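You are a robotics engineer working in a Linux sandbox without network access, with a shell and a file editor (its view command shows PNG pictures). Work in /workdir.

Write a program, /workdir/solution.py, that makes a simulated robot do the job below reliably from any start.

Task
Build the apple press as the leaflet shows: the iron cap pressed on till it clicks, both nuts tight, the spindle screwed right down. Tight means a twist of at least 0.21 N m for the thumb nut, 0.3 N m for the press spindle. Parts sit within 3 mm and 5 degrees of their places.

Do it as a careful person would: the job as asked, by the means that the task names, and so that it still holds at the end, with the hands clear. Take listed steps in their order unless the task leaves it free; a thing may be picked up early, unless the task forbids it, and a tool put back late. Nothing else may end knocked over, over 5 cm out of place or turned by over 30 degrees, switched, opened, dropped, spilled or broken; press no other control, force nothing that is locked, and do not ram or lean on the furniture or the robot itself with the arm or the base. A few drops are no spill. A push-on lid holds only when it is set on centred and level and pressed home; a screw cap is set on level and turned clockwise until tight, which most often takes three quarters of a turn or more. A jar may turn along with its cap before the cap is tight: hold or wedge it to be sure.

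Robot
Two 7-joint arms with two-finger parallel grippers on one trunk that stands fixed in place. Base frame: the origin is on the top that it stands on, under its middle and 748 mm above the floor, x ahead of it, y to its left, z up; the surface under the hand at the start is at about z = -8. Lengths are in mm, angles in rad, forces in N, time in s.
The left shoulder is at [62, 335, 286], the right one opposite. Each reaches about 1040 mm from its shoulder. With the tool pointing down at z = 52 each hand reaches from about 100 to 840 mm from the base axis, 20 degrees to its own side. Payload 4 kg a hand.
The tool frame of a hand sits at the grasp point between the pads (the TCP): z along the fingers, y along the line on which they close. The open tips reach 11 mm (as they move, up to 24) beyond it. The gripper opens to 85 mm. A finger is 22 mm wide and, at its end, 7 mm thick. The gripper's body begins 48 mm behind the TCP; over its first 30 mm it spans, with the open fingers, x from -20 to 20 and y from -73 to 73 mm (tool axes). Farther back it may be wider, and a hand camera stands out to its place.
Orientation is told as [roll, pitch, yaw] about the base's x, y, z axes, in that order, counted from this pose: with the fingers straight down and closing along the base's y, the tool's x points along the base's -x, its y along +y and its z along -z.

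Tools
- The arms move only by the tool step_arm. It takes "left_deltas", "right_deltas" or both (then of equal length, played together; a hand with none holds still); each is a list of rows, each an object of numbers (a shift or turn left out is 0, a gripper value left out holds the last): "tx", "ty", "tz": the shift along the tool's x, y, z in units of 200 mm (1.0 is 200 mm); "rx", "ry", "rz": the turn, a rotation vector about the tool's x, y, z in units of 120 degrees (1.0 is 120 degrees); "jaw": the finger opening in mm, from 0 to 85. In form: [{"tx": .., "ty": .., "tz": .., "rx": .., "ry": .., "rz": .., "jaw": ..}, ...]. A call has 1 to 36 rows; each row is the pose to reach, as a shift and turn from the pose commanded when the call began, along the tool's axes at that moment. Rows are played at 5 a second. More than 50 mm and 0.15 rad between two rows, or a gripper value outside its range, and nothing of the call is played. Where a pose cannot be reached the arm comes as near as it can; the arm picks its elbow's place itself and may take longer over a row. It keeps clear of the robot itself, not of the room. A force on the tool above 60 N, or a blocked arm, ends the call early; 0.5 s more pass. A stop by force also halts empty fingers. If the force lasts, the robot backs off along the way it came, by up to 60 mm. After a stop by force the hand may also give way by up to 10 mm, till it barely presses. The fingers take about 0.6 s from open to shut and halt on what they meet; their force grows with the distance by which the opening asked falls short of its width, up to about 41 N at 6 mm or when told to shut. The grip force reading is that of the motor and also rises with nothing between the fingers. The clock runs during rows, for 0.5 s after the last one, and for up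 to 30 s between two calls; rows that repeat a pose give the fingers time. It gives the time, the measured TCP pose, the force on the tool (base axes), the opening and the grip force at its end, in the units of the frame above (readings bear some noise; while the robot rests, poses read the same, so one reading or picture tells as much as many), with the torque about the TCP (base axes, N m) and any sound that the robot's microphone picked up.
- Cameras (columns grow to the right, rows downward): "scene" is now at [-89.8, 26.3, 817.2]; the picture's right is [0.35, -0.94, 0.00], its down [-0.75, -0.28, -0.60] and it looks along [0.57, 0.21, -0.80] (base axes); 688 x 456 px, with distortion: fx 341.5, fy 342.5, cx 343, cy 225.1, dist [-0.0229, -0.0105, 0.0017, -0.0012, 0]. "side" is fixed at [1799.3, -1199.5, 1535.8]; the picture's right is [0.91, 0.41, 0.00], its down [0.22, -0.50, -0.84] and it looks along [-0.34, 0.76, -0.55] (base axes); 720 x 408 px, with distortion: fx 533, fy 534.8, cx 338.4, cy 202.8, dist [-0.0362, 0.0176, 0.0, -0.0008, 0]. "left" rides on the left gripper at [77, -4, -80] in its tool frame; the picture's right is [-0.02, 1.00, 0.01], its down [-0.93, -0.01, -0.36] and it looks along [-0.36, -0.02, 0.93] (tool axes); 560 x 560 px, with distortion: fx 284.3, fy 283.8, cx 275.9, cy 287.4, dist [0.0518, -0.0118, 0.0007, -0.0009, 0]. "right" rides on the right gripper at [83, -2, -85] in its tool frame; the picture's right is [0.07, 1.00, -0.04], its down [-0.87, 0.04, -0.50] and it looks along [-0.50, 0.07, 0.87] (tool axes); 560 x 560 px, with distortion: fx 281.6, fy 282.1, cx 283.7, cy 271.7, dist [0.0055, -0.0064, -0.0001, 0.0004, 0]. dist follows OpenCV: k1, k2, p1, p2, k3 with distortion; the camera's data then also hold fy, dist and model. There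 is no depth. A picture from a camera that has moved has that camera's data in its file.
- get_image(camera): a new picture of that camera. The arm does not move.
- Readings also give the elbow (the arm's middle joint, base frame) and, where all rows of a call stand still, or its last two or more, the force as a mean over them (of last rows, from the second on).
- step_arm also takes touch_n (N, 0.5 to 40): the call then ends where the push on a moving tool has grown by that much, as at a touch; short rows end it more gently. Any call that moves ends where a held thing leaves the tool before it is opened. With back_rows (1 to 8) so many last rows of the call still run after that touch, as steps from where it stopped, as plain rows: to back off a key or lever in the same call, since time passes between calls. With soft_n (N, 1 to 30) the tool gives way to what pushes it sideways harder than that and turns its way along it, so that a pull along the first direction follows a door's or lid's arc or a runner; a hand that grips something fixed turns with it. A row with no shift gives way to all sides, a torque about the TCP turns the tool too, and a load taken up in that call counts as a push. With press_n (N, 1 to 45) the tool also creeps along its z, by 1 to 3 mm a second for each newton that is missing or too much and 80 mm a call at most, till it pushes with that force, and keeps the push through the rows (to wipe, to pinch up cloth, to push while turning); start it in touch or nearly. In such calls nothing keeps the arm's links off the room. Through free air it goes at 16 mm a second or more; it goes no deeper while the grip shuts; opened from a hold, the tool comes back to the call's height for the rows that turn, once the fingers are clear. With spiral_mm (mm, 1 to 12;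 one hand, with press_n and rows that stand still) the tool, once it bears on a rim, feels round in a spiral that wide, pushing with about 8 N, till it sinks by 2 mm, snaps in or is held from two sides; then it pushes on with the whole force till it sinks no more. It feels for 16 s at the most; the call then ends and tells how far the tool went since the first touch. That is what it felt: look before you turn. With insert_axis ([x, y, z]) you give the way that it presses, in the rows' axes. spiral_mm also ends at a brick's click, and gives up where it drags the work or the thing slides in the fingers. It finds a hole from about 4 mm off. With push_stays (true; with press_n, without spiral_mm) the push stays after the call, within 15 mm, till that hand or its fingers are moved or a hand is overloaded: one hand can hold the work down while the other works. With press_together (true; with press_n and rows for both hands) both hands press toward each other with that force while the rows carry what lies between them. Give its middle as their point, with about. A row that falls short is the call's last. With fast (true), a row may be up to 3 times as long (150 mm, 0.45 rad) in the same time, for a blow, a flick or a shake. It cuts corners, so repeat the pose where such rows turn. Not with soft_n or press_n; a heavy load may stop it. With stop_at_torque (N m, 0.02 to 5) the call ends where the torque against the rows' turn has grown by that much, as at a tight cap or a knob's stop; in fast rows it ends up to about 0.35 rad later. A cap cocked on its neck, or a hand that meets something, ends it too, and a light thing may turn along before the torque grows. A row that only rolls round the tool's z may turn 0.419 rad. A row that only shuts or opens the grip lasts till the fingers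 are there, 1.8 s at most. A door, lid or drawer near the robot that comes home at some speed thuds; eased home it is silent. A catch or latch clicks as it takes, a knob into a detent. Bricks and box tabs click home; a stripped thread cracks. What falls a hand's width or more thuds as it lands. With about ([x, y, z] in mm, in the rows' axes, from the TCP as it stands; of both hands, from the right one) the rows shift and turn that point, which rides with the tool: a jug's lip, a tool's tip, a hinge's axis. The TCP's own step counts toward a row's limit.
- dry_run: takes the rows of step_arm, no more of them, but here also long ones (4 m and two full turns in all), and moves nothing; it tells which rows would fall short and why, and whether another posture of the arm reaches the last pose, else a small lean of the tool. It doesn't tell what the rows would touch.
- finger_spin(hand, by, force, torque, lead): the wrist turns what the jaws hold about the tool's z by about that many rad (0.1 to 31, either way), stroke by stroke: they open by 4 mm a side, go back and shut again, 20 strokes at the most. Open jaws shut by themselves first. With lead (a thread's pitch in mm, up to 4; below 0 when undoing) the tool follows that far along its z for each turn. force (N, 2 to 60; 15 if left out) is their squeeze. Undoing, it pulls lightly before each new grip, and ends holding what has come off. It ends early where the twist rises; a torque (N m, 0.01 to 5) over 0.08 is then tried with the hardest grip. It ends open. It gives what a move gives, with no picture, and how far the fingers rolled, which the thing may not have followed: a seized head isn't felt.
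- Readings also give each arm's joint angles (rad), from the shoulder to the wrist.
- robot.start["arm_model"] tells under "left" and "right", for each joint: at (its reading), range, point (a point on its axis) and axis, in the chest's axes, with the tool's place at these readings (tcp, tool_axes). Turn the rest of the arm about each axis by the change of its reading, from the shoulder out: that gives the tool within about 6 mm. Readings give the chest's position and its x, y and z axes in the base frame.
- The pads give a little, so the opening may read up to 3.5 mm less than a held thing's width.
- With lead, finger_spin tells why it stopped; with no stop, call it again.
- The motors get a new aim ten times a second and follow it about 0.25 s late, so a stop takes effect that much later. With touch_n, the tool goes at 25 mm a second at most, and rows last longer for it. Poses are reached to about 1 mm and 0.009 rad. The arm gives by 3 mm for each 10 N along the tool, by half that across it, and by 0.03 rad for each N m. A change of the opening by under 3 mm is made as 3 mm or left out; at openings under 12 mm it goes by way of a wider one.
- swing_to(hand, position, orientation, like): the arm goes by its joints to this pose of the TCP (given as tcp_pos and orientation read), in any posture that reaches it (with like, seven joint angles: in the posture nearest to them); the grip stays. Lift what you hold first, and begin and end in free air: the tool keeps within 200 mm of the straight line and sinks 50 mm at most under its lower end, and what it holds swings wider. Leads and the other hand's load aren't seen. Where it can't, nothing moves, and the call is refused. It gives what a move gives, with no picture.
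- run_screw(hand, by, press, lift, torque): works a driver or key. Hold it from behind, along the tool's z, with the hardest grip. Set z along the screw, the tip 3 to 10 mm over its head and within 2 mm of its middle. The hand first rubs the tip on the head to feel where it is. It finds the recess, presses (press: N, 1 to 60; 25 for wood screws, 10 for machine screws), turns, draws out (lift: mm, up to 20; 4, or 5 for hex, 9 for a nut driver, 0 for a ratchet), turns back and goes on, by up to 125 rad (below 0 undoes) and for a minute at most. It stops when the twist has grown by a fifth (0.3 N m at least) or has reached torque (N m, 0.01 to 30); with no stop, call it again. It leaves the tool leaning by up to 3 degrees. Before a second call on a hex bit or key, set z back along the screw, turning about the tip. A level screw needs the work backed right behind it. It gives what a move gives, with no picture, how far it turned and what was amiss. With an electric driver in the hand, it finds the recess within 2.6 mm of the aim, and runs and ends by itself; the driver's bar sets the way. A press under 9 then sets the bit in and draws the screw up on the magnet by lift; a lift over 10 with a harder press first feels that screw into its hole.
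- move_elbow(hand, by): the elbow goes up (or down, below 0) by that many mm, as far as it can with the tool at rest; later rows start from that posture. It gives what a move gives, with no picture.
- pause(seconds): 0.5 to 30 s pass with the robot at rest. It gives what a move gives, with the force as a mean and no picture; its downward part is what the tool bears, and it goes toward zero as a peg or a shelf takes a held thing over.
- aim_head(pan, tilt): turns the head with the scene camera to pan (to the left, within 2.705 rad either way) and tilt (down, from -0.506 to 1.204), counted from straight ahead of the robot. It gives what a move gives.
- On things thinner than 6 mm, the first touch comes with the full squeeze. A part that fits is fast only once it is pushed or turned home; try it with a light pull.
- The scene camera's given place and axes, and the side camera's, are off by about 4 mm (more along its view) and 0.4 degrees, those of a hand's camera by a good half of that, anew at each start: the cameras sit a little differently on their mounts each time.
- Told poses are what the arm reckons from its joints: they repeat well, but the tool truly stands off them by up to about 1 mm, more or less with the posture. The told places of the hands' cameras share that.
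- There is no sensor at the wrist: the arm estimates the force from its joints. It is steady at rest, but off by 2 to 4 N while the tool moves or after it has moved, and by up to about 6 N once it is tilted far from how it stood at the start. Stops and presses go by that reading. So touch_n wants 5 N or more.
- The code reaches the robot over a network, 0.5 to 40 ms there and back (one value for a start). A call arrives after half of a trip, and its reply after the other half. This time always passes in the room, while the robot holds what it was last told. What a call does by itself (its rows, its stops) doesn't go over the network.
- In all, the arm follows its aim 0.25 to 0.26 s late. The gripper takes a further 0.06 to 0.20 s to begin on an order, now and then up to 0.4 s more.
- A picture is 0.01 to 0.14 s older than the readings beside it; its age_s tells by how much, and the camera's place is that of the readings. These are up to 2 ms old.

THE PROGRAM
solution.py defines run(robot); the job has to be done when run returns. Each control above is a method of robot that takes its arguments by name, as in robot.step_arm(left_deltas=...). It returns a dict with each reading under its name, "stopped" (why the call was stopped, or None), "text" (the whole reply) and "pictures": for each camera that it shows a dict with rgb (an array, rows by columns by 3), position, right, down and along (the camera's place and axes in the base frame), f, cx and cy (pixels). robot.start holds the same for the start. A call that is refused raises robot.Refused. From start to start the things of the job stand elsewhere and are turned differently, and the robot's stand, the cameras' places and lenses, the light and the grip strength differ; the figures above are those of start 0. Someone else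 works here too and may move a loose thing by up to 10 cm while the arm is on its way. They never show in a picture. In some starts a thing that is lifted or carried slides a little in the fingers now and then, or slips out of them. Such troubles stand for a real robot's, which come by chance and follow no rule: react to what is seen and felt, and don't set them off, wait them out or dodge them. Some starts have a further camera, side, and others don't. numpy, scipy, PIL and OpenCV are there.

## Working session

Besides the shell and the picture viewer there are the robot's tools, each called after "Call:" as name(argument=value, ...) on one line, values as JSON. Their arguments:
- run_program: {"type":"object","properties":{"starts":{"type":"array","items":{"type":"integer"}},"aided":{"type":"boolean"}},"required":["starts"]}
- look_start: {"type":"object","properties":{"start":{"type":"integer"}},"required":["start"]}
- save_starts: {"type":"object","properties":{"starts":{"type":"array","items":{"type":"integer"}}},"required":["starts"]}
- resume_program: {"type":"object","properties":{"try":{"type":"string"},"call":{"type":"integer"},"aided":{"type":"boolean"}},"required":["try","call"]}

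Start 0 reads:
time_s: 0.0
left_tcp_pos: [447.2, 441.1, 322.9]
left_orientation: [0.0, -0.001, 0.0]
left_force: [0.0, 0.0, 0.0]
left_torque: [0.0, 0.0, 0.0]
left_opening: 85.2
left_gripper_force: 0.1
left_joint angles: [0.459, 0.307, 1.009, 1.573, -0.264, 1.405, -2.571]
left_elbow: [182.9, 279.1, 685.0]
right_tcp_pos: [375.0, -31.1, 365.0]
right_orientation: [0.0, 0.0, 0.001]
right_force: [0.0, 0.0, 0.0]
right_torque: [0.0, 0.0, 0.0]
right_opening: 85.2
right_gripper_force: 0.1
right_joint angles: [0.754, 0.29, -0.002, 1.328, 0.0, 1.524, 2.386]
right_elbow: [151.0, -252.0, 689.0]
chest position: [0.0, -0.0, 285.7]
chest axes: [[1.0, 0.0003, 0.0], [-0.0003, 1.0, 0.0], [0.0, 0.0, 1.0]]
head pan, tilt: [0.358, 0.922]
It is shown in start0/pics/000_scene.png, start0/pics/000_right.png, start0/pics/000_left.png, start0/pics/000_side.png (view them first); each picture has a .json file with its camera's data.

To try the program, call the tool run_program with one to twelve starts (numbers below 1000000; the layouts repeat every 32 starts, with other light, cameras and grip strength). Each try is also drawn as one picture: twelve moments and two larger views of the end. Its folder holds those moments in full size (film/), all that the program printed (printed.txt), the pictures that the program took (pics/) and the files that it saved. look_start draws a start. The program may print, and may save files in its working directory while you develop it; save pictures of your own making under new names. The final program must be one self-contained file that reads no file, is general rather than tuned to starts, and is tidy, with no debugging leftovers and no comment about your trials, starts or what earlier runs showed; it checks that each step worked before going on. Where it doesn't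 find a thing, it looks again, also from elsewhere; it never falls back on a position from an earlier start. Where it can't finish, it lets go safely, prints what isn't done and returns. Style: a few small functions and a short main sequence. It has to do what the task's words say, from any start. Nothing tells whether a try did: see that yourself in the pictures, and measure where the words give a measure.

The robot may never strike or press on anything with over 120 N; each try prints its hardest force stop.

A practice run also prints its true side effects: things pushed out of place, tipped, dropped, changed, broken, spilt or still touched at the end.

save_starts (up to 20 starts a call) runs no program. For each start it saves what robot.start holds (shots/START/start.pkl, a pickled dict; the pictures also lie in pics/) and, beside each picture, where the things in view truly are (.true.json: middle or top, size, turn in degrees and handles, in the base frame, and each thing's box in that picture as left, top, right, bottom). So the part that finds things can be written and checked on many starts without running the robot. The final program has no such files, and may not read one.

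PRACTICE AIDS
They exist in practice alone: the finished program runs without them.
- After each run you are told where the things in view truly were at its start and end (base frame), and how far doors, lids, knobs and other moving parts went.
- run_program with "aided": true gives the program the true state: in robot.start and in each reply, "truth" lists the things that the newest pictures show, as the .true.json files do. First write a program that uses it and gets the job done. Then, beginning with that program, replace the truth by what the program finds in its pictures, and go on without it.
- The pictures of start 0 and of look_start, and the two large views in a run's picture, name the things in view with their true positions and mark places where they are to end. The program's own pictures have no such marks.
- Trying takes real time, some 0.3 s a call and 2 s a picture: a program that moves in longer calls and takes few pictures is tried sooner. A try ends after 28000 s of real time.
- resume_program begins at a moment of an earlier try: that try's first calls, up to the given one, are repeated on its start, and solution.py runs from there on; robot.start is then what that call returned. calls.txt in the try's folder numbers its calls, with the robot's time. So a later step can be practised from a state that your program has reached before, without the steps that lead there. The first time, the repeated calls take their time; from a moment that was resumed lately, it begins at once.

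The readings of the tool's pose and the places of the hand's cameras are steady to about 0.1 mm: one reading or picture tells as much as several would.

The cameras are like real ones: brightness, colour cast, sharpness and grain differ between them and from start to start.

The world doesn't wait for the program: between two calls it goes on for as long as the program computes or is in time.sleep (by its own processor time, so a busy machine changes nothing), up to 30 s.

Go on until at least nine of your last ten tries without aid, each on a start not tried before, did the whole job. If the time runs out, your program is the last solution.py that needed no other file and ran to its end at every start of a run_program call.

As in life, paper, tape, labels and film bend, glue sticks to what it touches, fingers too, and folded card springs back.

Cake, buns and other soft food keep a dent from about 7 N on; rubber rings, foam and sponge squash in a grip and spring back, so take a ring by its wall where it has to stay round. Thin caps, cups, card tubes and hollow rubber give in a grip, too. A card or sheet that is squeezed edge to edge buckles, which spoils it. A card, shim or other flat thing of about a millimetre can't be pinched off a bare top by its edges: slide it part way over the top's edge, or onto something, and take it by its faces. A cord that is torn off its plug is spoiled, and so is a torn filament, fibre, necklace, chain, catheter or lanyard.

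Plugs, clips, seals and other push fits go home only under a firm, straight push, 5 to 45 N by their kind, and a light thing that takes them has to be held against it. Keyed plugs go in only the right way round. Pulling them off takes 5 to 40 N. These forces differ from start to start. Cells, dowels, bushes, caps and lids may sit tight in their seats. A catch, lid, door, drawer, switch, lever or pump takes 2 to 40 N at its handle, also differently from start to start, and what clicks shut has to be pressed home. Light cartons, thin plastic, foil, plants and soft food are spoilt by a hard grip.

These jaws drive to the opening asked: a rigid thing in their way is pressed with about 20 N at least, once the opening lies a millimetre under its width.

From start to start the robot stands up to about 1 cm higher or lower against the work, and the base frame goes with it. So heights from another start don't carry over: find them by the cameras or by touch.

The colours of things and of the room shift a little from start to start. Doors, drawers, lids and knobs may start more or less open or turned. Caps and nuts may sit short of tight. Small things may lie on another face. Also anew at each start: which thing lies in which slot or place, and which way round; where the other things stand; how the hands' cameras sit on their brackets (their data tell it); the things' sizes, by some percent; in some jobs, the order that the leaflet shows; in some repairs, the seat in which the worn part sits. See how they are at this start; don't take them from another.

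```bash
cd /workdir; ls -laR . | head -50; cat start0/pics/*.json; nproc; free -g; python3 -c "import cv2,scipy,numpy;print(cv2.__version__,scipy.__version__,numpy.__version__)"
```

```text
.:
total 16
drwxr-xr-x  4 agent agent 4096 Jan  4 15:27 .
drwxr-xr-x 22 root  root  4096 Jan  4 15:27 ..
drwxr-xr-x  2 agent agent 4096 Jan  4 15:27 pics
drwxr-xr-x  3 agent agent 4096 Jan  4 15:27 start0

./pics:
total 8
drwxr-xr-x 2 agent agent 4096 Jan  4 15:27 .
drwxr-xr-x 4 agent agent 4096 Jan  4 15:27 ..

./start0:
total 12
drwxr-xr-x 3 agent agent 4096 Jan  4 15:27 .
drwxr-xr-x 4 agent agent 4096 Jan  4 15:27 ..
drwxr-xr-x 2 agent agent 4096 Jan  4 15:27 pics

./start0/pics:
total 1872
drwxr-xr-x 2 agent agent   4096 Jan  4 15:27 .
drwxr-xr-x 3 agent agent   4096 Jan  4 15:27 ..
-rw-r--r-- 1 agent agent    274 Jan  1  1970 000_left.json
-rw-r--r-- 1 agent agent 454966 Jan  1  1970 000_left.png
-rw-r--r-- 1 agent agent    274 Jan  1  1970 000_right.json
-rw-r--r-- 1 agent agent 492232 Jan  1  1970 000_right.png
-rw-r--r-- 1 agent agent    274 Jan  1  1970 000_scene.json
-rw-r--r-- 1 agent agent 459876 Jan  1  1970 000_scene.png
-rw-r--r-- 1 agent agent    271 Jan  1  1970 000_side.json
-rw-r--r-- 1 agent agent 474045 Jan  1  1970 000_side.png
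{"position": [369.3, 436.3, 402.6], "right": [0.0199, 0.9998, -0.0115], "down": [0.931, -0.0143, 0.3648], "along": [0.3646, -0.0179, -0.931], "f": 284.3, "cx": 275.9, "cy": 287.4, "fy": 283.8, "dist": [0.0518, -0.0118, 0.0007, -0.0009, 0], "model": "radial", "age_s": 0.044}{"position": [292.0, -34.2, 450.8], "right": [-0.0703, 0.9968, 0.0367], "down": [0.8656, 0.0427, 0.4989], "along": [0.4958, 0.0668, -0.8659], "f": 281.6, "cx": 283.7, "cy": 271.7, "fy": 282.1, "dist": [0.0055, -0.0064, -0.0001, 0.0004, 0], "model": "radial", "age_s": 0.028}{"position": [-89.8, 26.3, 817.2], "right": [0.3512, -0.9363, 0.0], "down": [-0.7462, -0.2799, -0.6041], "along": [0.5656, 0.2121, -0.7969], "f": 341.5, "cx": 343.0, "cy": 225.1, "fy": 342.5, "dist": [-0.0229, -0.0105, 0.0017, -0.0012, 0], "model": "radial", "age_s": 0.022}{"position": [1799.3, -1199.5, 1535.8], "right": [0.9126, 0.4088, 0.0], "down": [0.2248, -0.502, -0.8351], "along": [-0.3414, 0.7622, -0.55], "f": 533.0, "cx": 338.4, "cy": 202.8, "fy": 534.8, "dist": [-0.0362, 0.0176, 0.0, -0.0008, 0], "model": "radial", "age_s": 0.104}2
               total        used        free      shared  buff/cache   available
Mem:               3           0           3           0           0           3
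Swap:              0           0           0
4.12.0 1.16.1 2.3.5
```

View /workdir/start0/pics/000_scene.png

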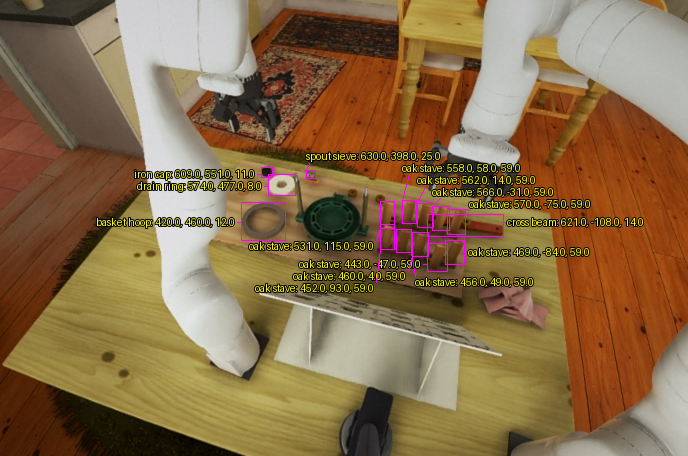

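View /workdir/start0/pics/000_right.png

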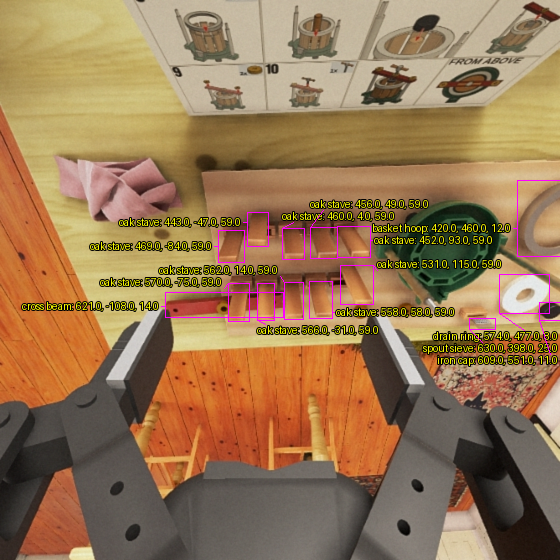

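View /workdir/start0/pics/000_left.png

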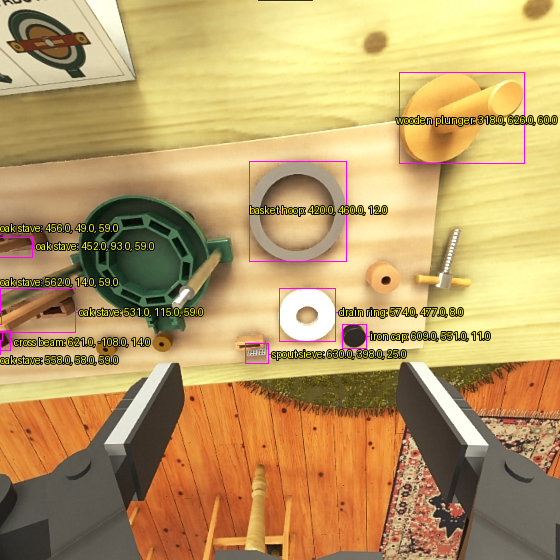

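View /workdir/start0/pics/000_side.png

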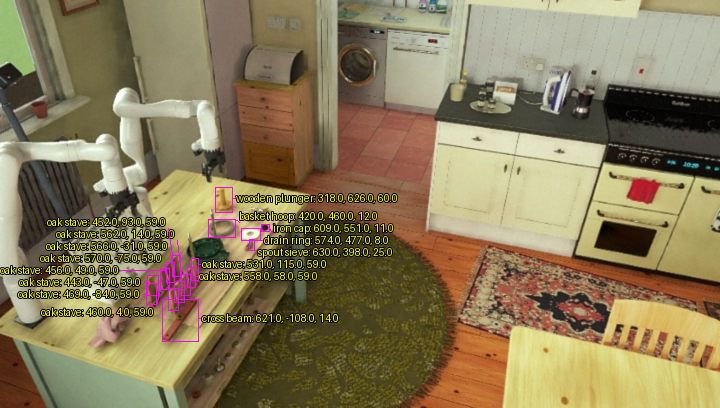

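Call:
save_starts(starts=[0,1,2,3,4,5,6,7,8,9,10,11,12,13,14,15])

```text
shots/0: start.pkl, pics/000_scene.true.json, pics/000_right.true.json, pics/000_left.true.json, pics/000_side.true.json
shots/1: start.pkl, pics/000_scene.true.json, pics/000_right.true.json, pics/000_left.true.json, pics/000_side.true.json
shots/2: start.pkl, pics/000_scene.true.json, pics/000_right.true.json, pics/000_left.true.json, pics/000_side.true.json
shots/3: start.pkl, pics/000_scene.true.json, pics/000_right.true.json, pics/000_left.true.json, pics/000_side.true.json
shots/4: start.pkl, pics/000_scene.true.json, pics/000_right.true.json, pics/000_left.true.json, pics/000_side.true.json
shots/5: start.pkl, pics/000_scene.true.json, pics/000_right.true.json, pics/000_left.true.json, pics/000_side.true.json
shots/6: start.pkl, pics/000_scene.true.json, pics/000_right.true.json, pics/000_left.true.json, pics/000_side.true.json
shots/7: start.pkl, pics/000_scene.true.json, pics/000_right.true.json, pics/000_left.true.json, pics/000_side.true.json
shots/8: start.pkl, pics/000_scene.true.json, pics/000_right.true.json, pics/000_left.true.json, pics/000_side.true.json
shots/9: start.pkl, pics/000_scene.true.json, pics/000_right.true.json, pics/000_left.true.json, pics/000_side.true.json
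shots/10: start.pkl, pics/000_scene.true.json, pics/000_right.true.json, pics/000_left.true.json, pics/000_side.true.json
shots/11: start.pkl, pics/000_scene.true.json, pics/000_right.true.json, pics/000_left.true.json, pics/000_side.true.json
shots/12: start.pkl, pics/000_scene.true.json, pics/000_right.true.json, pics/000_left.true.json, pics/000_side.true.json
shots/13: start.pkl, pics/000_scene.true.json, pics/000_right.true.json, pics/000_left.true.json, pics/000_side.true.json
shots/14: start.pkl, pics/000_scene.true.json, pics/000_right.true.json, pics/000_left.true.json, pics/000_side.true.json
shots/15: start.pkl, pics/000_scene.true.json, pics/000_right.true.json, pics/000_left.true.json, pics/000_side.true.json
```

Call:
save_starts(starts=[16,17,18,19,20,21,22,23,24,25,26,27,28,29,30,31])

```text
shots/16: start.pkl, pics/000_scene.true.json, pics/000_right.true.json, pics/000_left.true.json, pics/000_side.true.json
shots/17: start.pkl, pics/000_scene.true.json, pics/000_right.true.json, pics/000_left.true.json, pics/000_side.true.json
shots/18: start.pkl, pics/000_scene.true.json, pics/000_right.true.json, pics/000_left.true.json, pics/000_side.true.json
shots/19: start.pkl, pics/000_scene.true.json, pics/000_right.true.json, pics/000_left.true.json, pics/000_side.true.json
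shots/20: start.pkl, pics/000_scene.true.json, pics/000_right.true.json, pics/000_left.true.json, pics/000_side.true.json
shots/21: start.pkl, pics/000_scene.true.json, pics/000_right.true.json, pics/000_left.true.json, pics/000_side.true.json
shots/22: start.pkl, pics/000_scene.true.json, pics/000_right.true.json, pics/000_left.true.json, pics/000_side.true.json
shots/23: start.pkl, pics/000_scene.true.json, pics/000_right.true.json, pics/000_left.true.json, pics/000_side.true.json
shots/24: start.pkl, pics/000_scene.true.json, pics/000_right.true.json, pics/000_left.true.json, pics/000_side.true.json
shots/25: start.pkl, pics/000_scene.true.json, pics/000_right.true.json, pics/000_left.true.json, pics/000_side.true.json
shots/26: start.pkl, pics/000_scene.true.json, pics/000_right.true.json, pics/000_left.true.json, pics/000_side.true.json
shots/27: start.pkl, pics/000_scene.true.json, pics/000_right.true.json, pics/000_left.true.json, pics/000_side.true.json
shots/28: start.pkl, pics/000_scene.true.json, pics/000_right.true.json, pics/000_left.true.json, pics/000_side.true.json
shots/29: start.pkl, pics/000_scene.true.json, pics/000_right.true.json, pics/000_left.true.json, pics/000_side.true.json
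shots/30: start.pkl, pics/000_scene.true.json, pics/000_right.true.json, pics/000_left.true.json, pics/000_side.true.json
shots/31: start.pkl, pics/000_scene.true.json, pics/000_right.true.json, pics/000_left.true.json, pics/000_side.true.json
```

```bash
cd /workdir; ls shots/0/pics; cat shots/0/pics/000_left.true.json; echo; cat shots/0/pics/000_scene.true.json; echo; python3 -c "
import pickle
d=pickle.load(open('shots/0/start.pkl','rb'))
for k,v in d.items():
    if k=='pictures':
        for c,p in v.items(): print(c,{a:(b.shape if a=='rgb' else b) for a,b in p.items()})
    else: print(k,repr(v))
"
```

```text
000_left.json
000_left.png
000_left.true.json
000_right.json
000_right.png
000_right.true.json
000_scene.json
000_scene.png
000_scene.true.json
000_side.json
000_side.png
000_side.true.json
{"time_s": 0.0, "things": [{"name": "oak stave", "centre": [570.0, -75.0, 59.0], "size": [25.0, 9.0, 112.0], "yaw": 94.0, "tilt": 0, "foot_top_z": [4.0, 115.0]}, {"name": "oak stave", "centre": [566.0, -31.0, 59.0], "size": [25.0, 9.0, 112.0], "yaw": -85.0, "tilt": 0, "foot_top_z": [4.0, 115.0]}, {"name": "oak stave", "centre": [562.0, 14.0, 59.0], "size": [25.0, 9.0, 112.0], "yaw": -85.0, "tilt": 0, "foot_top_z": [4.0, 115.0], "box": [-13, 312, 1, 324]}, {"name": "oak stave", "centre": [558.0, 58.0, 59.0], "size": [25.0, 9.0, 112.0], "yaw": -85.0, "tilt": 0, "foot_top_z": [4.0, 115.0], "box": [-14, 331, 2, 340]}, {"name": "oak stave", "centre": [531.0, 115.0, 59.0], "size": [25.0, 9.0, 112.0], "yaw": 94.0, "tilt": 0, "foot_top_z": [4.0, 115.0], "box": [-13, 288, 75, 332]}, {"name": "oak stave", "centre": [469.0, -84.0, 59.0], "size": [25.0, 9.0, 112.0], "yaw": -85.0, "tilt": 0, "foot_top_z": [4.0, 115.0]}, {"name": "oak stave", "centre": [443.0, -47.0, 59.0], "size": [25.0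, 9.0, 112.0], "yaw": 92.0, "tilt": 0, "foot_top_z": [4.0, 115.0]}, {"name": "oak stave", "centre": [460.0, 4.0, 59.0], "size": [25.0, 9.0, 112.0], "yaw": -87.0, "tilt": 0, "foot_top_z": [4.0, 115.0]}, {"name": "oak stave", "centre": [456.0, 49.0, 59.0], "size": [25.0, 9.0, 112.0], "yaw": -85.0, "tilt": 0, "foot_top_z": [4.0, 115.0], "box": [-13, 240, -4, 245]}, {"name": "oak stave", "centre": [452.0, 93.0, 59.0], "size": [25.0, 9.0, 112.0], "yaw": -85.0, "tilt": 0, "foot_top_z": [4.0, 115.0], "box": [-13, 237, 32, 257]}, {"name": "drain ring", "centre": [574.0, 477.0, 8.0], "size": [84.0, 84.0, 9.0], "yaw": -161.0, "tilt": 0, "foot_top_z": [4.0, 12.0], "box": [279, 288, 335, 341]}, {"name": "spout sieve", "centre": [630.0, 398.0, 25.0], "size": [32.0, 4.0, 43.0], "yaw": -84.0, "tilt": 0, "foot_top_z": [4.0, 46.0], "box": [245, 343, 268, 363]}, {"name": "basket hoop", "centre": [420.0, 460.0, 12.0], "size": [127.0, 125.0, 16.0], "yaw": 169.0, "tilt": 0, "foot_top_z": [4.0, 20.0], "box": [249, 161, 346, 261]}, {"name": "wooden plunger", "centre": [318.0, 626.0, 60.0], "size": [87.0, 87.0, 113.0], "yaw": 106.0, "tilt": 0, "foot_top_z": [4.0, 117.0], "box": [399, 72, 524, 163]}, {"name": "cross beam", "centre": [621.0, -108.0, 14.0], "size": [219.0, 29.0, 21.0], "yaw": -82.0, "tilt": 0, "foot_top_z": [4.0, 25.0], "box": [-14, 331, 10, 350]}, {"name": "iron cap", "centre": [609.0, 551.0, 11.0], "size": [35.0, 35.0, 15.0], "yaw": -56.0, "tilt": 0, "foot_top_z": [4.0, 18.0], "box": [342, 324, 366, 348]}]}
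{"time_s": 0.0, "things": [{"name": "oak stave", "centre": [570.0, -75.0, 59.0], "size": [25.0, 9.0, 112.0], "yaw": 94.0, "tilt": 0, "foot_top_z": [4.0, 115.0], "box": [447, 209, 465, 234]}, {"name": "oak stave", "centre": [566.0, -31.0, 59.0], "size": [25.0, 9.0, 112.0], "yaw": -85.0, "tilt": 0, "foot_top_z": [4.0, 115.0], "box": [432, 206, 449, 230]}, {"name": "oak stave", "centre": [562.0, 14.0, 59.0], "size": [25.0, 9.0, 112.0], "yaw": -85.0, "tilt": 0, "foot_top_z": [4.0, 115.0], "box": [417, 203, 433, 227]}, {"name": "oak stave", "centre": [558.0, 58.0, 59.0], "size": [25.0, 9.0, 112.0], "yaw": -85.0, "tilt": 0, "foot_top_z": [4.0, 115.0], "box": [402, 200, 416, 223]}, {"name": "oak stave", "centre": [531.0, 115.0, 59.0], "size": [25.0, 9.0, 112.0], "yaw": 94.0, "tilt": 0, "foot_top_z": [4.0, 115.0], "box": [380, 201, 394, 228]}, {"name": "oak stave", "centre": [469.0, -84.0, 59.0], "size": [25.0, 9.0, 112.0], "yaw": -85.0, "tilt": 0, "foot_top_z": [4.0, 115.0], "box": [445, 240, 464, 264]}, {"name": "oak stave", "centre": [443.0, -47.0, 59.0], "size": [25.0, 9.0, 112.0], "yaw": 92.0, "tilt": 0, "foot_top_z": [4.0, 115.0], "box": [427, 243, 447, 271]}, {"name": "oak stave", "centre": [460.0, 4.0, 59.0], "size": [25.0, 9.0, 112.0], "yaw": -87.0, "tilt": 0, "foot_top_z": [4.0, 115.0], "box": [412, 232, 428, 256]}, {"name": "oak stave", "centre": [456.0, 49.0, 59.0], "size": [25.0, 9.0, 112.0], "yaw": -85.0, "tilt": 0, "foot_top_z": [4.0, 115.0], "box": [396, 229, 411, 252]}, {"name": "oak stave", "centre": [452.0, 93.0, 59.0], "size": [25.0, 9.0, 112.0], "yaw": -85.0, "tilt": 0, "foot_top_z": [4.0, 115.0], "box": [380, 224, 394, 249]}, {"name": "drain ring", "centre": [574.0, 477.0, 8.0], "size": [84.0, 84.0, 9.0], "yaw": -161.0, "tilt": 0, "foot_top_z": [4.0, 12.0],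 "box": [268, 174, 295, 195]}, {"name": "spout sieve", "centre": [630.0, 398.0, 25.0], "size": [32.0, 4.0, 43.0], "yaw": -84.0, "tilt": 0, "foot_top_z": [4.0, 46.0], "box": [306, 170, 315, 178]}, {"name": "basket hoop", "centre": [420.0, 460.0, 12.0], "size": [127.0, 125.0, 16.0], "yaw": 169.0, "tilt": 0, "foot_top_z": [4.0, 20.0], "box": [241, 202, 285, 240]}, {"name": "wooden plunger", "centre": [318.0, 626.0, 60.0], "size": [87.0, 87.0, 113.0], "yaw": 106.0, "tilt": 0, "foot_top_z": [4.0, 117.0]}, {"name": "cross beam", "centre": [621.0, -108.0, 14.0], "size": [219.0, 29.0, 21.0], "yaw": -82.0, "tilt": 0, "foot_top_z": [4.0, 25.0], "box": [427, 214, 503, 236]}, {"name": "iron cap", "centre": [609.0, 551.0, 11.0], "size": [35.0, 35.0, 15.0], "yaw": -56.0, "tilt": 0, "foot_top_z": [4.0, 18.0], "box": [261, 167, 272, 177]}]}
stopped None
text 'time_s: 0.0\nleft_tcp_pos: [447.2, 441.1, 322.9]\nleft_orientation: [0.0, -0.001, 0.0]\nleft_force: [0.0, 0.0, 0.0]\nleft_torque: [0.0, 0.0, 0.0]\nleft_opening: 85.2\nleft_gripper_force: 0.1\nleft_joint angles: [0.459, 0.307, 1.009, 1.573, -0.264, 1.405, -2.571]\nleft_elbow: [182.9, 279.1, 685.0]\nright_tcp_pos: [375.0, -31.1, 365.0]\nright_orientation: [0.0, 0.0, 0.001]\nright_force: [0.0, 0.0, 0.0]\nright_torque: [0.0, 0.0, 0.0]\nright_opening: 85.2\nright_gripper_force: 0.1\nright_joint angles: [0.754, 0.29, -0.002, 1.328, 0.0, 1.524, 2.386]\nright_elbow: [151.0, -252.0, 689.0]\nchest position: [0.0, -0.0, 285.7]\nchest axes: [[1.0, 0.0003, 0.0], [-0.0003, 1.0, 0.0], [0.0, 0.0, 1.0]]\nhead pan, tilt: [0.358, 0.922]'
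time_s 0.0
left_tcp_pos [447.2, 441.1, 322.9]
left_orientation [0.0, -0.001, 0.0]
left_force [0.0, 0.0, 0.0]
left_torque [0.0, 0.0, 0.0]
left_opening 85.2
left_gripper_force 0.1
left_joint angles [0.459, 0.307, 1.009, 1.573, -0.264, 1.405, -2.571]
left_elbow [182.9, 279.1, 685.0]
right_tcp_pos [375.0, -31.1, 365.0]
right_orientation [0.0, 0.0, 0.001]
right_force [0.0, 0.0, 0.0]
right_torque [0.0, 0.0, 0.0]
right_opening 85.2
right_gripper_force 0.1
right_joint angles [0.754, 0.29, -0.002, 1.328, 0.0, 1.524, 2.386]
right_elbow [151.0, -252.0, 689.0]
chest position [0.0, -0.0, 285.7]
chest axes [[1.0, 0.0003, 0.0], [-0.0003, 1.0, 0.0], [0.0, 0.0, 1.0]]
head pan, tilt [0.358, 0.922]
scene {'position': array([-89.8,  26.3, 817.2]), 'right': array([ 0.3512, -0.9363,  0.    ]), 'down': array([-0.7462, -0.2799, -0.6041]), 'along': array([ 0.5656,  0.2121, -0.7969]), 'f': 341.5, 'cx': 343.0, 'cy': 225.1, 'fy': 342.5, 'dist': array([-0.0229, -0.0105,  0.0017, -0.0012,  0.    ]), 'model': 'radial', 'age_s': 0.022, 'rgb': (456, 688, 3)}
right {'position': array([292. , -34.2, 450.8]), 'right': array([-0.0703,  0.9968,  0.0367]), 'down': array([0.8656, 0.0427, 0.4989]), 'along': array([ 0.4958,  0.0668, -0.8659]), 'f': 281.6, 'cx': 283.7, 'cy': 271.7, 'fy': 282.1, 'dist': array([ 0.0055, -0.0064, -0.0001,  0.0004,  0.    ]), 'model': 'radial', 'age_s': 0.028, 'rgb': (560, 560, 3)}
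left {'position': array([369.3, 436.3, 402.6]), 'right': array([ 0.0199,  0.9998, -0.0115]), 'down': array([ 0.931 , -0.0143,  0.3648]), 'along': array([ 0.3646, -0.0179, -0.931 ]), 'f': 284.3, 'cx': 275.9, 'cy': 287.4, 'fy': 283.8, 'dist': array([ 0.0518, -0.0118,  0.0007, -0.0009,  0.    ]), 'model': 'radial', 'age_s': 0.044, 'rgb': (560, 560, 3)}
side {'position': array([ 1799.3, -1199.5,  1535.8]), 'right': array([0.9126, 0.4088, 0.    ]), 'down': array([ 0.2248, -0.502 , -0.8351]), 'along': array([-0.3414,  0.7622, -0.55  ]), 'f': 533.0, 'cx': 338.4, 'cy': 202.8, 'fy': 534.8, 'dist': array([-0.0362,  0.0176,  0.    , -0.0008,  0.    ]), 'model': 'radial', 'age_s': 0.104, 'rgb': (408, 720, 3)}
arm_model {'left': {'at': [0.4592, 0.30805, 1.00793, 1.57219, -0.26285, 1.40534, -2.57087], 'range': [[-3.05433, 3.05433], [-2.19911, 2.19911], [-3.05433, 3.05433], [0.03491, 2.53073], [-3.05433, 3.05433], [-2.04204, 2.04204], [-3.05433, 3.05433]], 'point': [[60.0, 330.0, -128.3], [62.4, 334.8, 0.0], [122.4, 312.3, 200.5], [182.6, 278.7, 399.4], [358.8, 384.4, 363.7], [446.9, 440.7, 346.5], [447.2, 440.7, 179.0]], 'axis': [[0.0, 0.0, -1.0], [0.4433, 0.8964, 0.0], [0.2718, -0.1344, 0.9529], [-0.4859, 0.8356, 0.2564], [0.8303, 0.5329, -0.1631], [-0.5401, 0.8416, 0.0], [0.0014, 0.0008, -1.0]], 'slides': [False, False, False, False, False, False, False], 'tcp': [447.4, 440.8, 37.0], 'tool_axes': [[-1.0, 0.0001, -0.0014], [0.0001, 1.0, 0.0008], [0.0014, 0.0008, -1.0]]}, 'right': {'at': [0.75451, 0.2892, -0.00209, 1.32802, 0.00035, 1.52402, 2.38552], 'range': [[-3.05433, 3.05433], [-2.19911, 2.19911], [-3.05433, 3.05433], [0.03491, 2.53073], [-3.05433, 3.05433], [-2.04204, 2.04204], [-3.05433, 3.05433]], 'point': [[60.0, -330.0, -128.3], [63.7, -333.9, 0.0], [111.8, -297.5, 201.7], [151.1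, -251.7, 403.3], [298.1, -104.2, 393.7], [374.9, -31.4, 388.8], [374.8, -31.2, 221.3]], 'axis': [[0.0, 0.0, 1.0], [-0.685, 0.7286, 0.0], [-0.2077, -0.1953, -0.9585], [-0.6865, 0.7272, 0.0006], [-0.7264, -0.6858, 0.0464], [-0.6865, 0.7272, 0.0003], [-0.0001, -0.0004, 1.0]], 'slides': [False, False, False, False, False, False, False], 'tcp': [374.8, -31.2, 79.3], 'tool_axes': [[-1.0, -0.0005, -0.0001], [-0.0006, 1.0, 0.0004], [0.0001, 0.0004, -1.0]]}}
```

```bash
cd /workdir; mkdir -p dev view; cat > dev/truth.py <<'E'
import json,glob,pickle
def truth(s):
    out={}
    for f in glob.glob(f'/workdir/shots/{s}/pics/*.true.json'):
        for t in json.load(open(f))['things']:
            out[(t['name'],tuple(t.get('centre',t.get('top'))))]={k:v for k,v in t.items() if k!='box'}
    return list(out.values())
def start(s): return pickle.load(open(f'/workdir/shots/{s}/start.pkl','rb'))
if __name__=='__main__':
    import sys
    for s in map(int,sys.argv[1:]):
        d=start(s)
        print('==',s,d['left_tcp_pos'],d['right_tcp_pos'],d['head pan, tilt'],list(d['pictures']))
        for t in truth(s):
            print('  ',*t.values())
E
python3 dev/truth.py 1 2 3; python3 - <<'E'
from PIL import Image
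for k in range(0,32,8):
    W=Image.new('RGB',(688*3,456*3))
    for i in range(8):
        W.paste(Image.open(f'/workdir/shots/{k+i}/pics/000_scene.png'),(688*(i%3),456*(i//3)))
    W.save(f'/workdir/view/scenes{k}.png')
E
```

```text
== 1 [427.0, 336.9, 330.8] [499.2, -334.9, 244.5] [0.393, 0.935] ['scene', 'right', 'left', 'side']
   oak stave [530.0, -80.0, 65.0] [25.0, 9.0, 112.0] -90.0 0 [9.0, 121.0]
   oak stave [510.0, -49.0, 65.0] [25.0, 9.0, 112.0] -90.0 0 [9.0, 121.0]
   oak stave [490.0, 1.0, 65.0] [25.0, 9.0, 112.0] -100.0 0 [9.0, 121.0]
   oak stave [484.0, 46.0, 65.0] [25.0, 9.0, 112.0] -89.0 0 [9.0, 121.0]
   oak stave [510.0, 86.0, 65.0] [25.0, 9.0, 112.0] -90.0 0 [9.0, 121.0]
   oak stave [407.0, -94.0, 65.0] [25.0, 9.0, 112.0] 92.0 0 [9.0, 121.0]
   oak stave [386.0, -38.0, 65.0] [25.0, 9.0, 112.0] -91.0 0 [9.0, 121.0]
   oak stave [427.0, 10.0, 65.0] [25.0, 9.0, 112.0] -91.0 0 [9.0, 121.0]
   oak stave [408.0, 41.0, 65.0] [25.0, 9.0, 112.0] -90.0 0 [9.0, 121.0]
   oak stave [425.0, 93.0, 65.0] [25.0, 9.0, 112.0] 84.0 0 [9.0, 121.0]
   drain ring [614.0, 593.0, 13.0] [84.0, 84.0, 9.0] 115.0 0 [9.0, 18.0]
   spout sieve [619.0, 353.0, 30.0] [32.0, 4.0, 43.0] -94.0 0 [9.0, 52.0]
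   basket hoop [390.0, 442.0, 17.0] [128.0, 126.0, 17.0] 36.0 0 [9.0, 26.0]
   wooden plunger [364.0, 596.0, 66.0] [88.0, 88.0, 114.0] -49.0 0 [9.0, 123.0]
   cross beam [606.0, 8.0, 20.0] [220.0, 29.0, 21.0] 85.0 0 [9.0, 30.0]
   iron cap [591.0, 488.0, 16.0] [35.0, 35.0, 15.0] -147.0 0 [9.0, 24.0]
== 2 [444.3, 118.6, 305.4] [527.6, -378.1, 305.1] [0.133, 1.016] ['scene', 'right', 'left', 'side']
   oak stave [761.0, -222.0, 60.0] [25.0, 9.0, 109.0] -44.0 0 [6.0, 115.0]
   oak stave [742.0, -180.0, 60.0] [25.0, 9.0, 109.0] -44.0 0 [6.0, 115.0]
   oak stave [711.0, -150.0, 60.0] [25.0, 9.0, 109.0] -44.0 0 [6.0, 115.0]
   oak stave [673.0, -136.0, 60.0] [25.0, 9.0, 109.0] -44.0 0 [6.0, 115.0]
   oak stave [647.0, -90.0, 60.0] [25.0, 9.0, 109.0] -44.0 0 [6.0, 115.0]
   oak stave [690.0, -292.0, 60.0] [25.0, 9.0, 109.0] -54.0 0 [6.0, 115.0]
   oak stave [673.0, -252.0, 60.0] [25.0, 9.0, 109.0] -48.0 0 [6.0, 115.0]
   oak stave [642.0, -222.0, 60.0] [25.0, 9.0, 109.0] -44.0 0 [6.0, 115.0]
   oak stave [610.0, -192.0, 60.0] [25.0, 9.0, 109.0] -42.0 0 [6.0, 115.0]
   oak stave [578.0, -139.0, 60.0] [25.0, 9.0, 109.0] -29.0 0 [6.0, 115.0]
   drain ring [338.0, 342.0, 10.0] [82.0, 82.0, 9.0] -140.0 0 [6.0, 14.0]
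   spout sieve [513.0, 164.0, 26.0] [31.0, 4.0, 42.0] -44.0 0 [6.0, 47.0]
   basket hoop [236.0, 50.0, 14.0] [125.0, 123.0, 16.0] 119.0 0 [6.0, 22.0]
   wooden plunger [147.0, 170.0, 61.0] [86.0, 86.0, 111.0] 136.0 0 [6.0, 117.0]
   cross beam [789.0, -98.0, 16.0] [215.0, 29.0, 21.0] -53.0 0 [6.0, 26.0]
   iron cap [392.0, 175.0, 13.0] [34.0, 34.0, 14.0] 110.0 0 [6.0, 20.0]
== 3 [461.5, 286.9, 331.0] [372.9, -53.3, 307.0] [0.51, 1.054] ['scene', 'right', 'left', 'side']
   oak stave [518.0, -150.0, 61.0] [25.0, 9.0, 111.0] -86.0 0 [6.0, 116.0]
   oak stave [492.0, -114.0, 61.0] [25.0, 9.0, 111.0] -71.0 0 [6.0, 116.0]
   oak stave [530.0, -52.0, 61.0] [25.0, 9.0, 111.0] -91.0 0 [6.0, 116.0]
   oak stave [509.0, -17.0, 61.0] [25.0, 9.0, 111.0] -86.0 0 [6.0, 116.0]
   oak stave [506.0, 27.0, 61.0] [25.0, 9.0, 111.0] -86.0 0 [6.0, 116.0]
   oak stave [417.0, -156.0, 61.0] [25.0, 9.0, 111.0] -86.0 0 [6.0, 116.0]
   oak stave [393.0, -99.0, 61.0] [25.0, 9.0, 111.0] -72.0 0 [6.0, 116.0]
   oak stave [411.0, -68.0, 61.0] [25.0, 9.0, 111.0] -86.0 0 [6.0, 116.0]
   oak stave [385.0, -23.0, 61.0] [25.0, 9.0, 111.0] -78.0 0 [6.0, 116.0]
   oak stave [405.0, 21.0, 61.0] [25.0, 9.0, 111.0] -86.0 0 [6.0, 116.0]
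   drain ring [573.0, 401.0, 10.0] [83.0, 83.0, 9.0] -49.0 0 [6.0, 14.0]
   spout sieve [579.0, 308.0, 27.0] [32.0, 4.0, 42.0] -86.0 0 [6.0, 48.0]
   basket hoop [348.0, 432.0, 14.0] [126.0, 125.0, 16.0] 118.0 0 [6.0, 22.0]
   wooden plunger [311.0, 607.0, 56.0] [87.0, 87.0, 113.0] -123.0 9 [-9.0, 121.0]
   cross beam [585.0, -139.0, 16.0] [218.0, 29.0, 21.0] -108.0 0 [6.0, 27.0]
   iron cap [585.0, 521.0, 13.0] [35.0, 35.0, 14.0] 48.0 0 [6.0, 20.0]
```

View /workdir/view/scenes0.png

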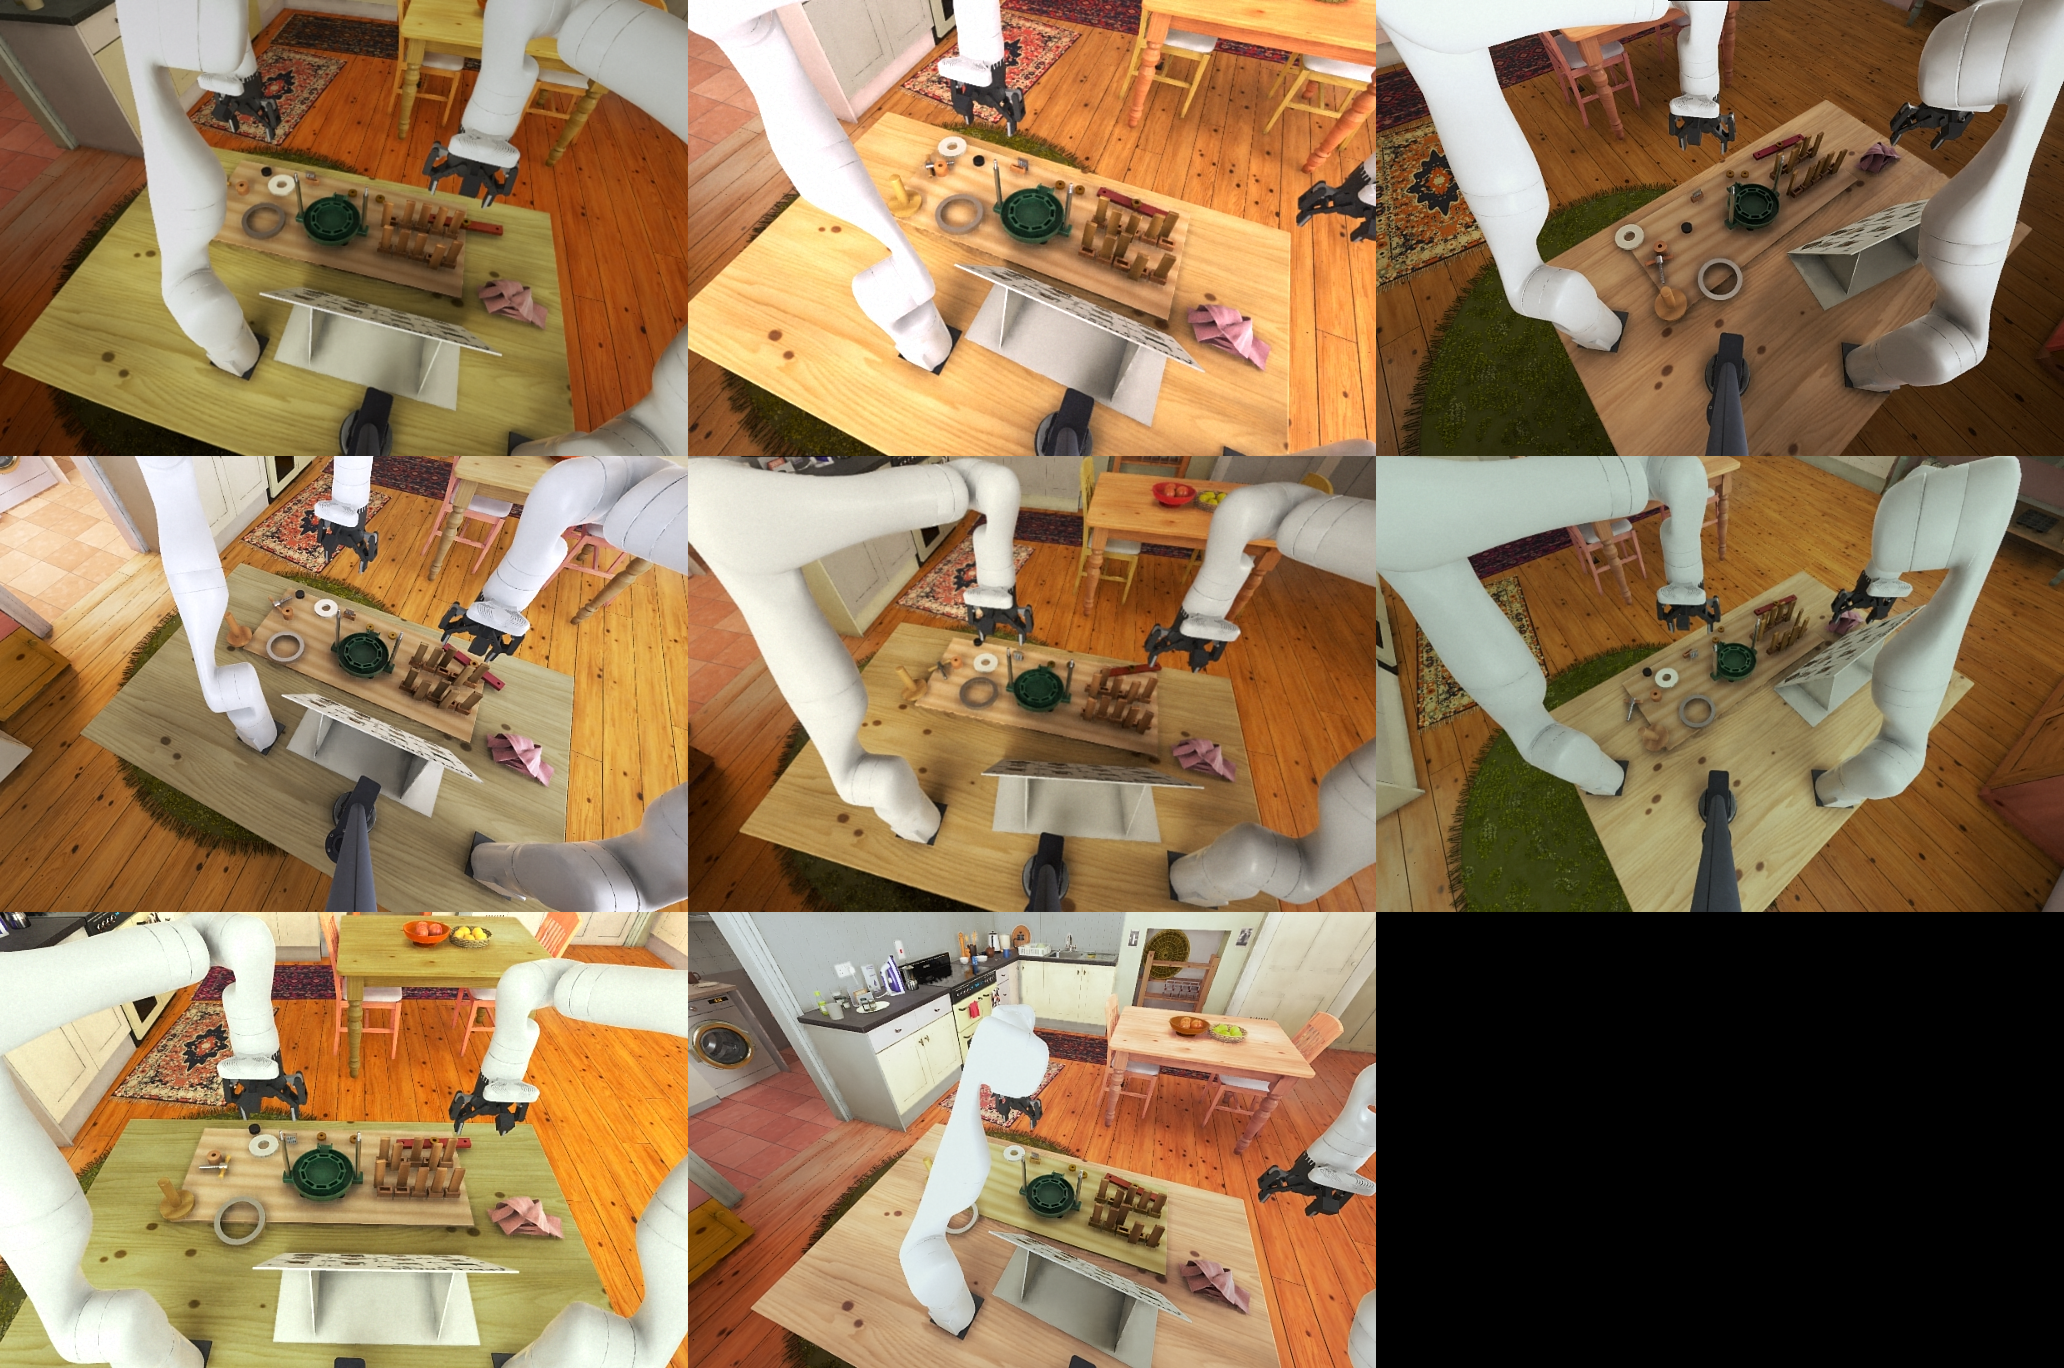

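```bash
cd /workdir; python3 - <<'E'
import sys; sys.path.insert(0,'dev')
from truth import *
import numpy as np
for s in range(32):
    T=truth(s); d=start(s)
    st=[t for t in T if t['name']=='oak stave']
    o={t['name']:t for t in T if t['name']!='oak stave'}
    y=np.median([(t['yaw'])%180 for t in st])
    print(s,len(st),'yaw',y-90,'c',np.mean([t['centre'] for t in st],0).round(),'h',st[0]['size'][2],st[0]['foot_top_z'][0], ' '.join(f"{n.split()[-1]}{[int(x) for x in t['centre'][:2]]}"+(f"T{t['tilt']}" if t['tilt'] else '') for n,t in o.items()))
E
```

```text
0 10 yaw 5.0 c [507.  10.  59.] h 112.0 4.0 ring[574, 477] sieve[630, 398] hoop[420, 460] plunger[318, 626] beam[621, -108] cap[609, 551]
1 10 yaw 0.0 c [458.   2.  65.] h 112.0 9.0 ring[614, 593] sieve[619, 353] hoop[390, 442] plunger[364, 596] beam[606, 8] cap[591, 488]
2 10 yaw 46.0 c [ 673. -188.   60.] h 109.0 6.0 ring[338, 342] sieve[513, 164] hoop[236, 50] plunger[147, 170] beam[789, -98] cap[392, 175]
3 10 yaw 4.0 c [457. -63.  61.] h 111.0 6.0 ring[573, 401] sieve[579, 308] hoop[348, 432] plunger[311, 607]T9 beam[585, -139] cap[585, 521]
4 10 yaw -3.0 c [ 499. -141.   66.] h 111.0 11.0 ring[614, 323] sieve[655, 212] hoop[474, 305] plunger[449, 533]T11 beam[679, -194] cap[710, 383]
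5 10 yaw 40.0 c [ 648. -225.   58.] h 107.0 4.0 ring[419, 205] sieve[523, 113] hoop[287, 81] plunger[181, 216]T14 beam[820, -222] cap[439, 281]
6 10 yaw 1.0 c [ 538. -164.   62.] h 110.0 7.0 ring[640, 271] sieve[656, 189] hoop[386, 281]T10 plunger[425, 455] beam[665, -229] cap[705, 311]
7 10 yaw 4.0 c [503. -16.  61.] h 112.0 5.0 ring[634, 456] sieve[638, 363] hoop[298, 490]T7 plunger[396, 668]T9 beam[644, -26] cap[579, 610]
8 10 yaw -3.5 c [552. -36.  60.] h 112.0 4.0 ring[715, 511] sieve[708, 321] hoop[464, 457] plunger[529, 608] beam[692, -73] cap[695, 593]
9 10 yaw -5.0 c [529. -48.  67.] h 113.0 10.0 ring[733, 495] sieve[695, 317] hoop[607, 403] plunger[504, 648]T9 beam[656, -98] cap[721, 393]
10 10 yaw -1.5 c [505. -31.  64.] h 114.0 7.0 ring[613, 442] sieve[676, 312] hoop[397, 448] plunger[358, 594]T16 beam[659, -124] cap[696, 438]
11 10 yaw 43.0 c [ 655. -182.   67.] h 111.0 11.0 ring[421, 233] sieve[499, 177] hoop[312, 127] plunger[142, 257]T11 beam[755, -64] cap[326, 382]
12 10 yaw -6.0 c [492. -94.  63.] h 111.0 7.0 ring[688, 371] sieve[689, 235] hoop[372, 387]T7 plunger[418, 572]T15 beam[598, -263] cap[718, 509]
13 10 yaw -47.0 c [ 314. -114.   62.] h 110.0 7.0 ring[704, 135] sieve[683, 45] hoop[607, 216] plunger[658, 431]T11 beam[336, -259] cap[853, 211]
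14 10 yaw 5.0 c [541.  56.  58.] h 107.0 4.0 ring[589, 514] sieve[622, 417] hoop[448, 502] plunger[380, 692]T10 beam[655, 46] cap[655, 617]
15 10 yaw 1.0 c [545. -77.  66.] h 115.0 9.0 ring[631, 381] sieve[700, 289] hoop[406, 524]T2 plunger[654, 582] beam[689, -131] cap[636, 488]
16 10 yaw -2.0 c [ 491. -138.   60.] h 108.0 6.0 ring[666, 488]T13 sieve[633, 201] hoop[417, 277] plunger[364, 472]T13 beam[653, -132] cap[696, 284]
17 10 yaw 1.0 c [476. -71.  66.] h 114.0 9.0 ring[668, 387]T15 sieve[595, 311] hoop[402, 419] plunger[405, 570] beam[616, -95] cap[577, 480]
18 10 yaw 44.0 c [ 655. -187.   58.] h 106.0 5.0 ring[448, 202] sieve[511, 154] hoop[325, 86] plunger[229, 216] beam[746, -118] cap[393, 370]
19 10 yaw 39.0 c [ 652. -221.   60.] h 114.0 2.0 ring[504, 247] sieve[519, 147] hoop[231, 37]T8 plunger[217, 215] beam[721, -112] cap[374, 313]
20 10 yaw -1.0 c [516. -18.  56.] h 109.0 2.0 ring[645, 442] sieve[653, 337] hoop[360, 479]T7 plunger[373, 628]T11 beam[670, -7] cap[692, 593]
21 10 yaw 5.0 c [480.  25.  68.] h 114.0 11.0 ring[582, 593] sieve[585, 405] hoop[378, 459] plunger[283, 655] beam[659, -29] cap[630, 491]
22 10 yaw 45.0 c [ 661. -160.   59.] h 106.0 6.0 ring[407, 265] sieve[512, 171] hoop[293, 122] plunger[157, 241]T12 beam[756, -54] cap[361, 322]
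23 10 yaw 48.5 c [ 714. -197.   57.] h 111.0 2.0 ring[461, 239] sieve[544, 142] hoop[361, 76] plunger[194, 226]T10 beam[899, -187] cap[337, 294]
24 10 yaw 7.0 c [522. -84.  67.] h 113.0 11.0 ring[555, 379] sieve[607, 301] hoop[349, 345] plunger[315, 533] beam[666, -78] cap[636, 486]
25 10 yaw 0.0 c [510. -39.  64.] h 109.0 10.0 ring[659, 484] sieve[661, 320] hoop[398, 458] plunger[398, 582] beam[700, -121] cap[673, 574]
26 10 yaw 42.0 c [ 674. -213.   59.] h 113.0 2.0 ring[497, 233] sieve[532, 141] hoop[396, 138] plunger[141, 106]T10 beam[851, -252]T5 cap[366, 315]
27 10 yaw 5.0 c [508. -69.  62.] h 113.0 5.0 ring[594, 397] sieve[607, 323] hoop[407, 406] plunger[284, 549]T13 beam[649, -82] cap[623, 531]
28 10 yaw -2.0 c [518. -51.  64.] h 114.0 6.0 ring[628, 383] sieve[682, 320] hoop[475, 438] plunger[376, 546]T14 beam[669, -67] cap[686, 516]
29 10 yaw 40.0 c [ 663. -221.   66.] h 115.0 9.0 ring[473, 262] sieve[524, 161] hoop[329, 102] plunger[176, 274]T11 beam[799, -178] cap[422, 337]
30 10 yaw 2.0 c [ 547. -167.   65.] h 113.0 8.0 ring[674, 293] sieve[676, 209] hoop[544, 295] plunger[407, 368] beam[681, -187] cap[708, 398]
31 10 yaw -5.0 c [520. -91.  57.] h 110.0 2.0 ring[673, 338] sieve[667, 263] hoop[519, 348] plunger[436, 552] beam[656, -186] cap[716, 469]
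```

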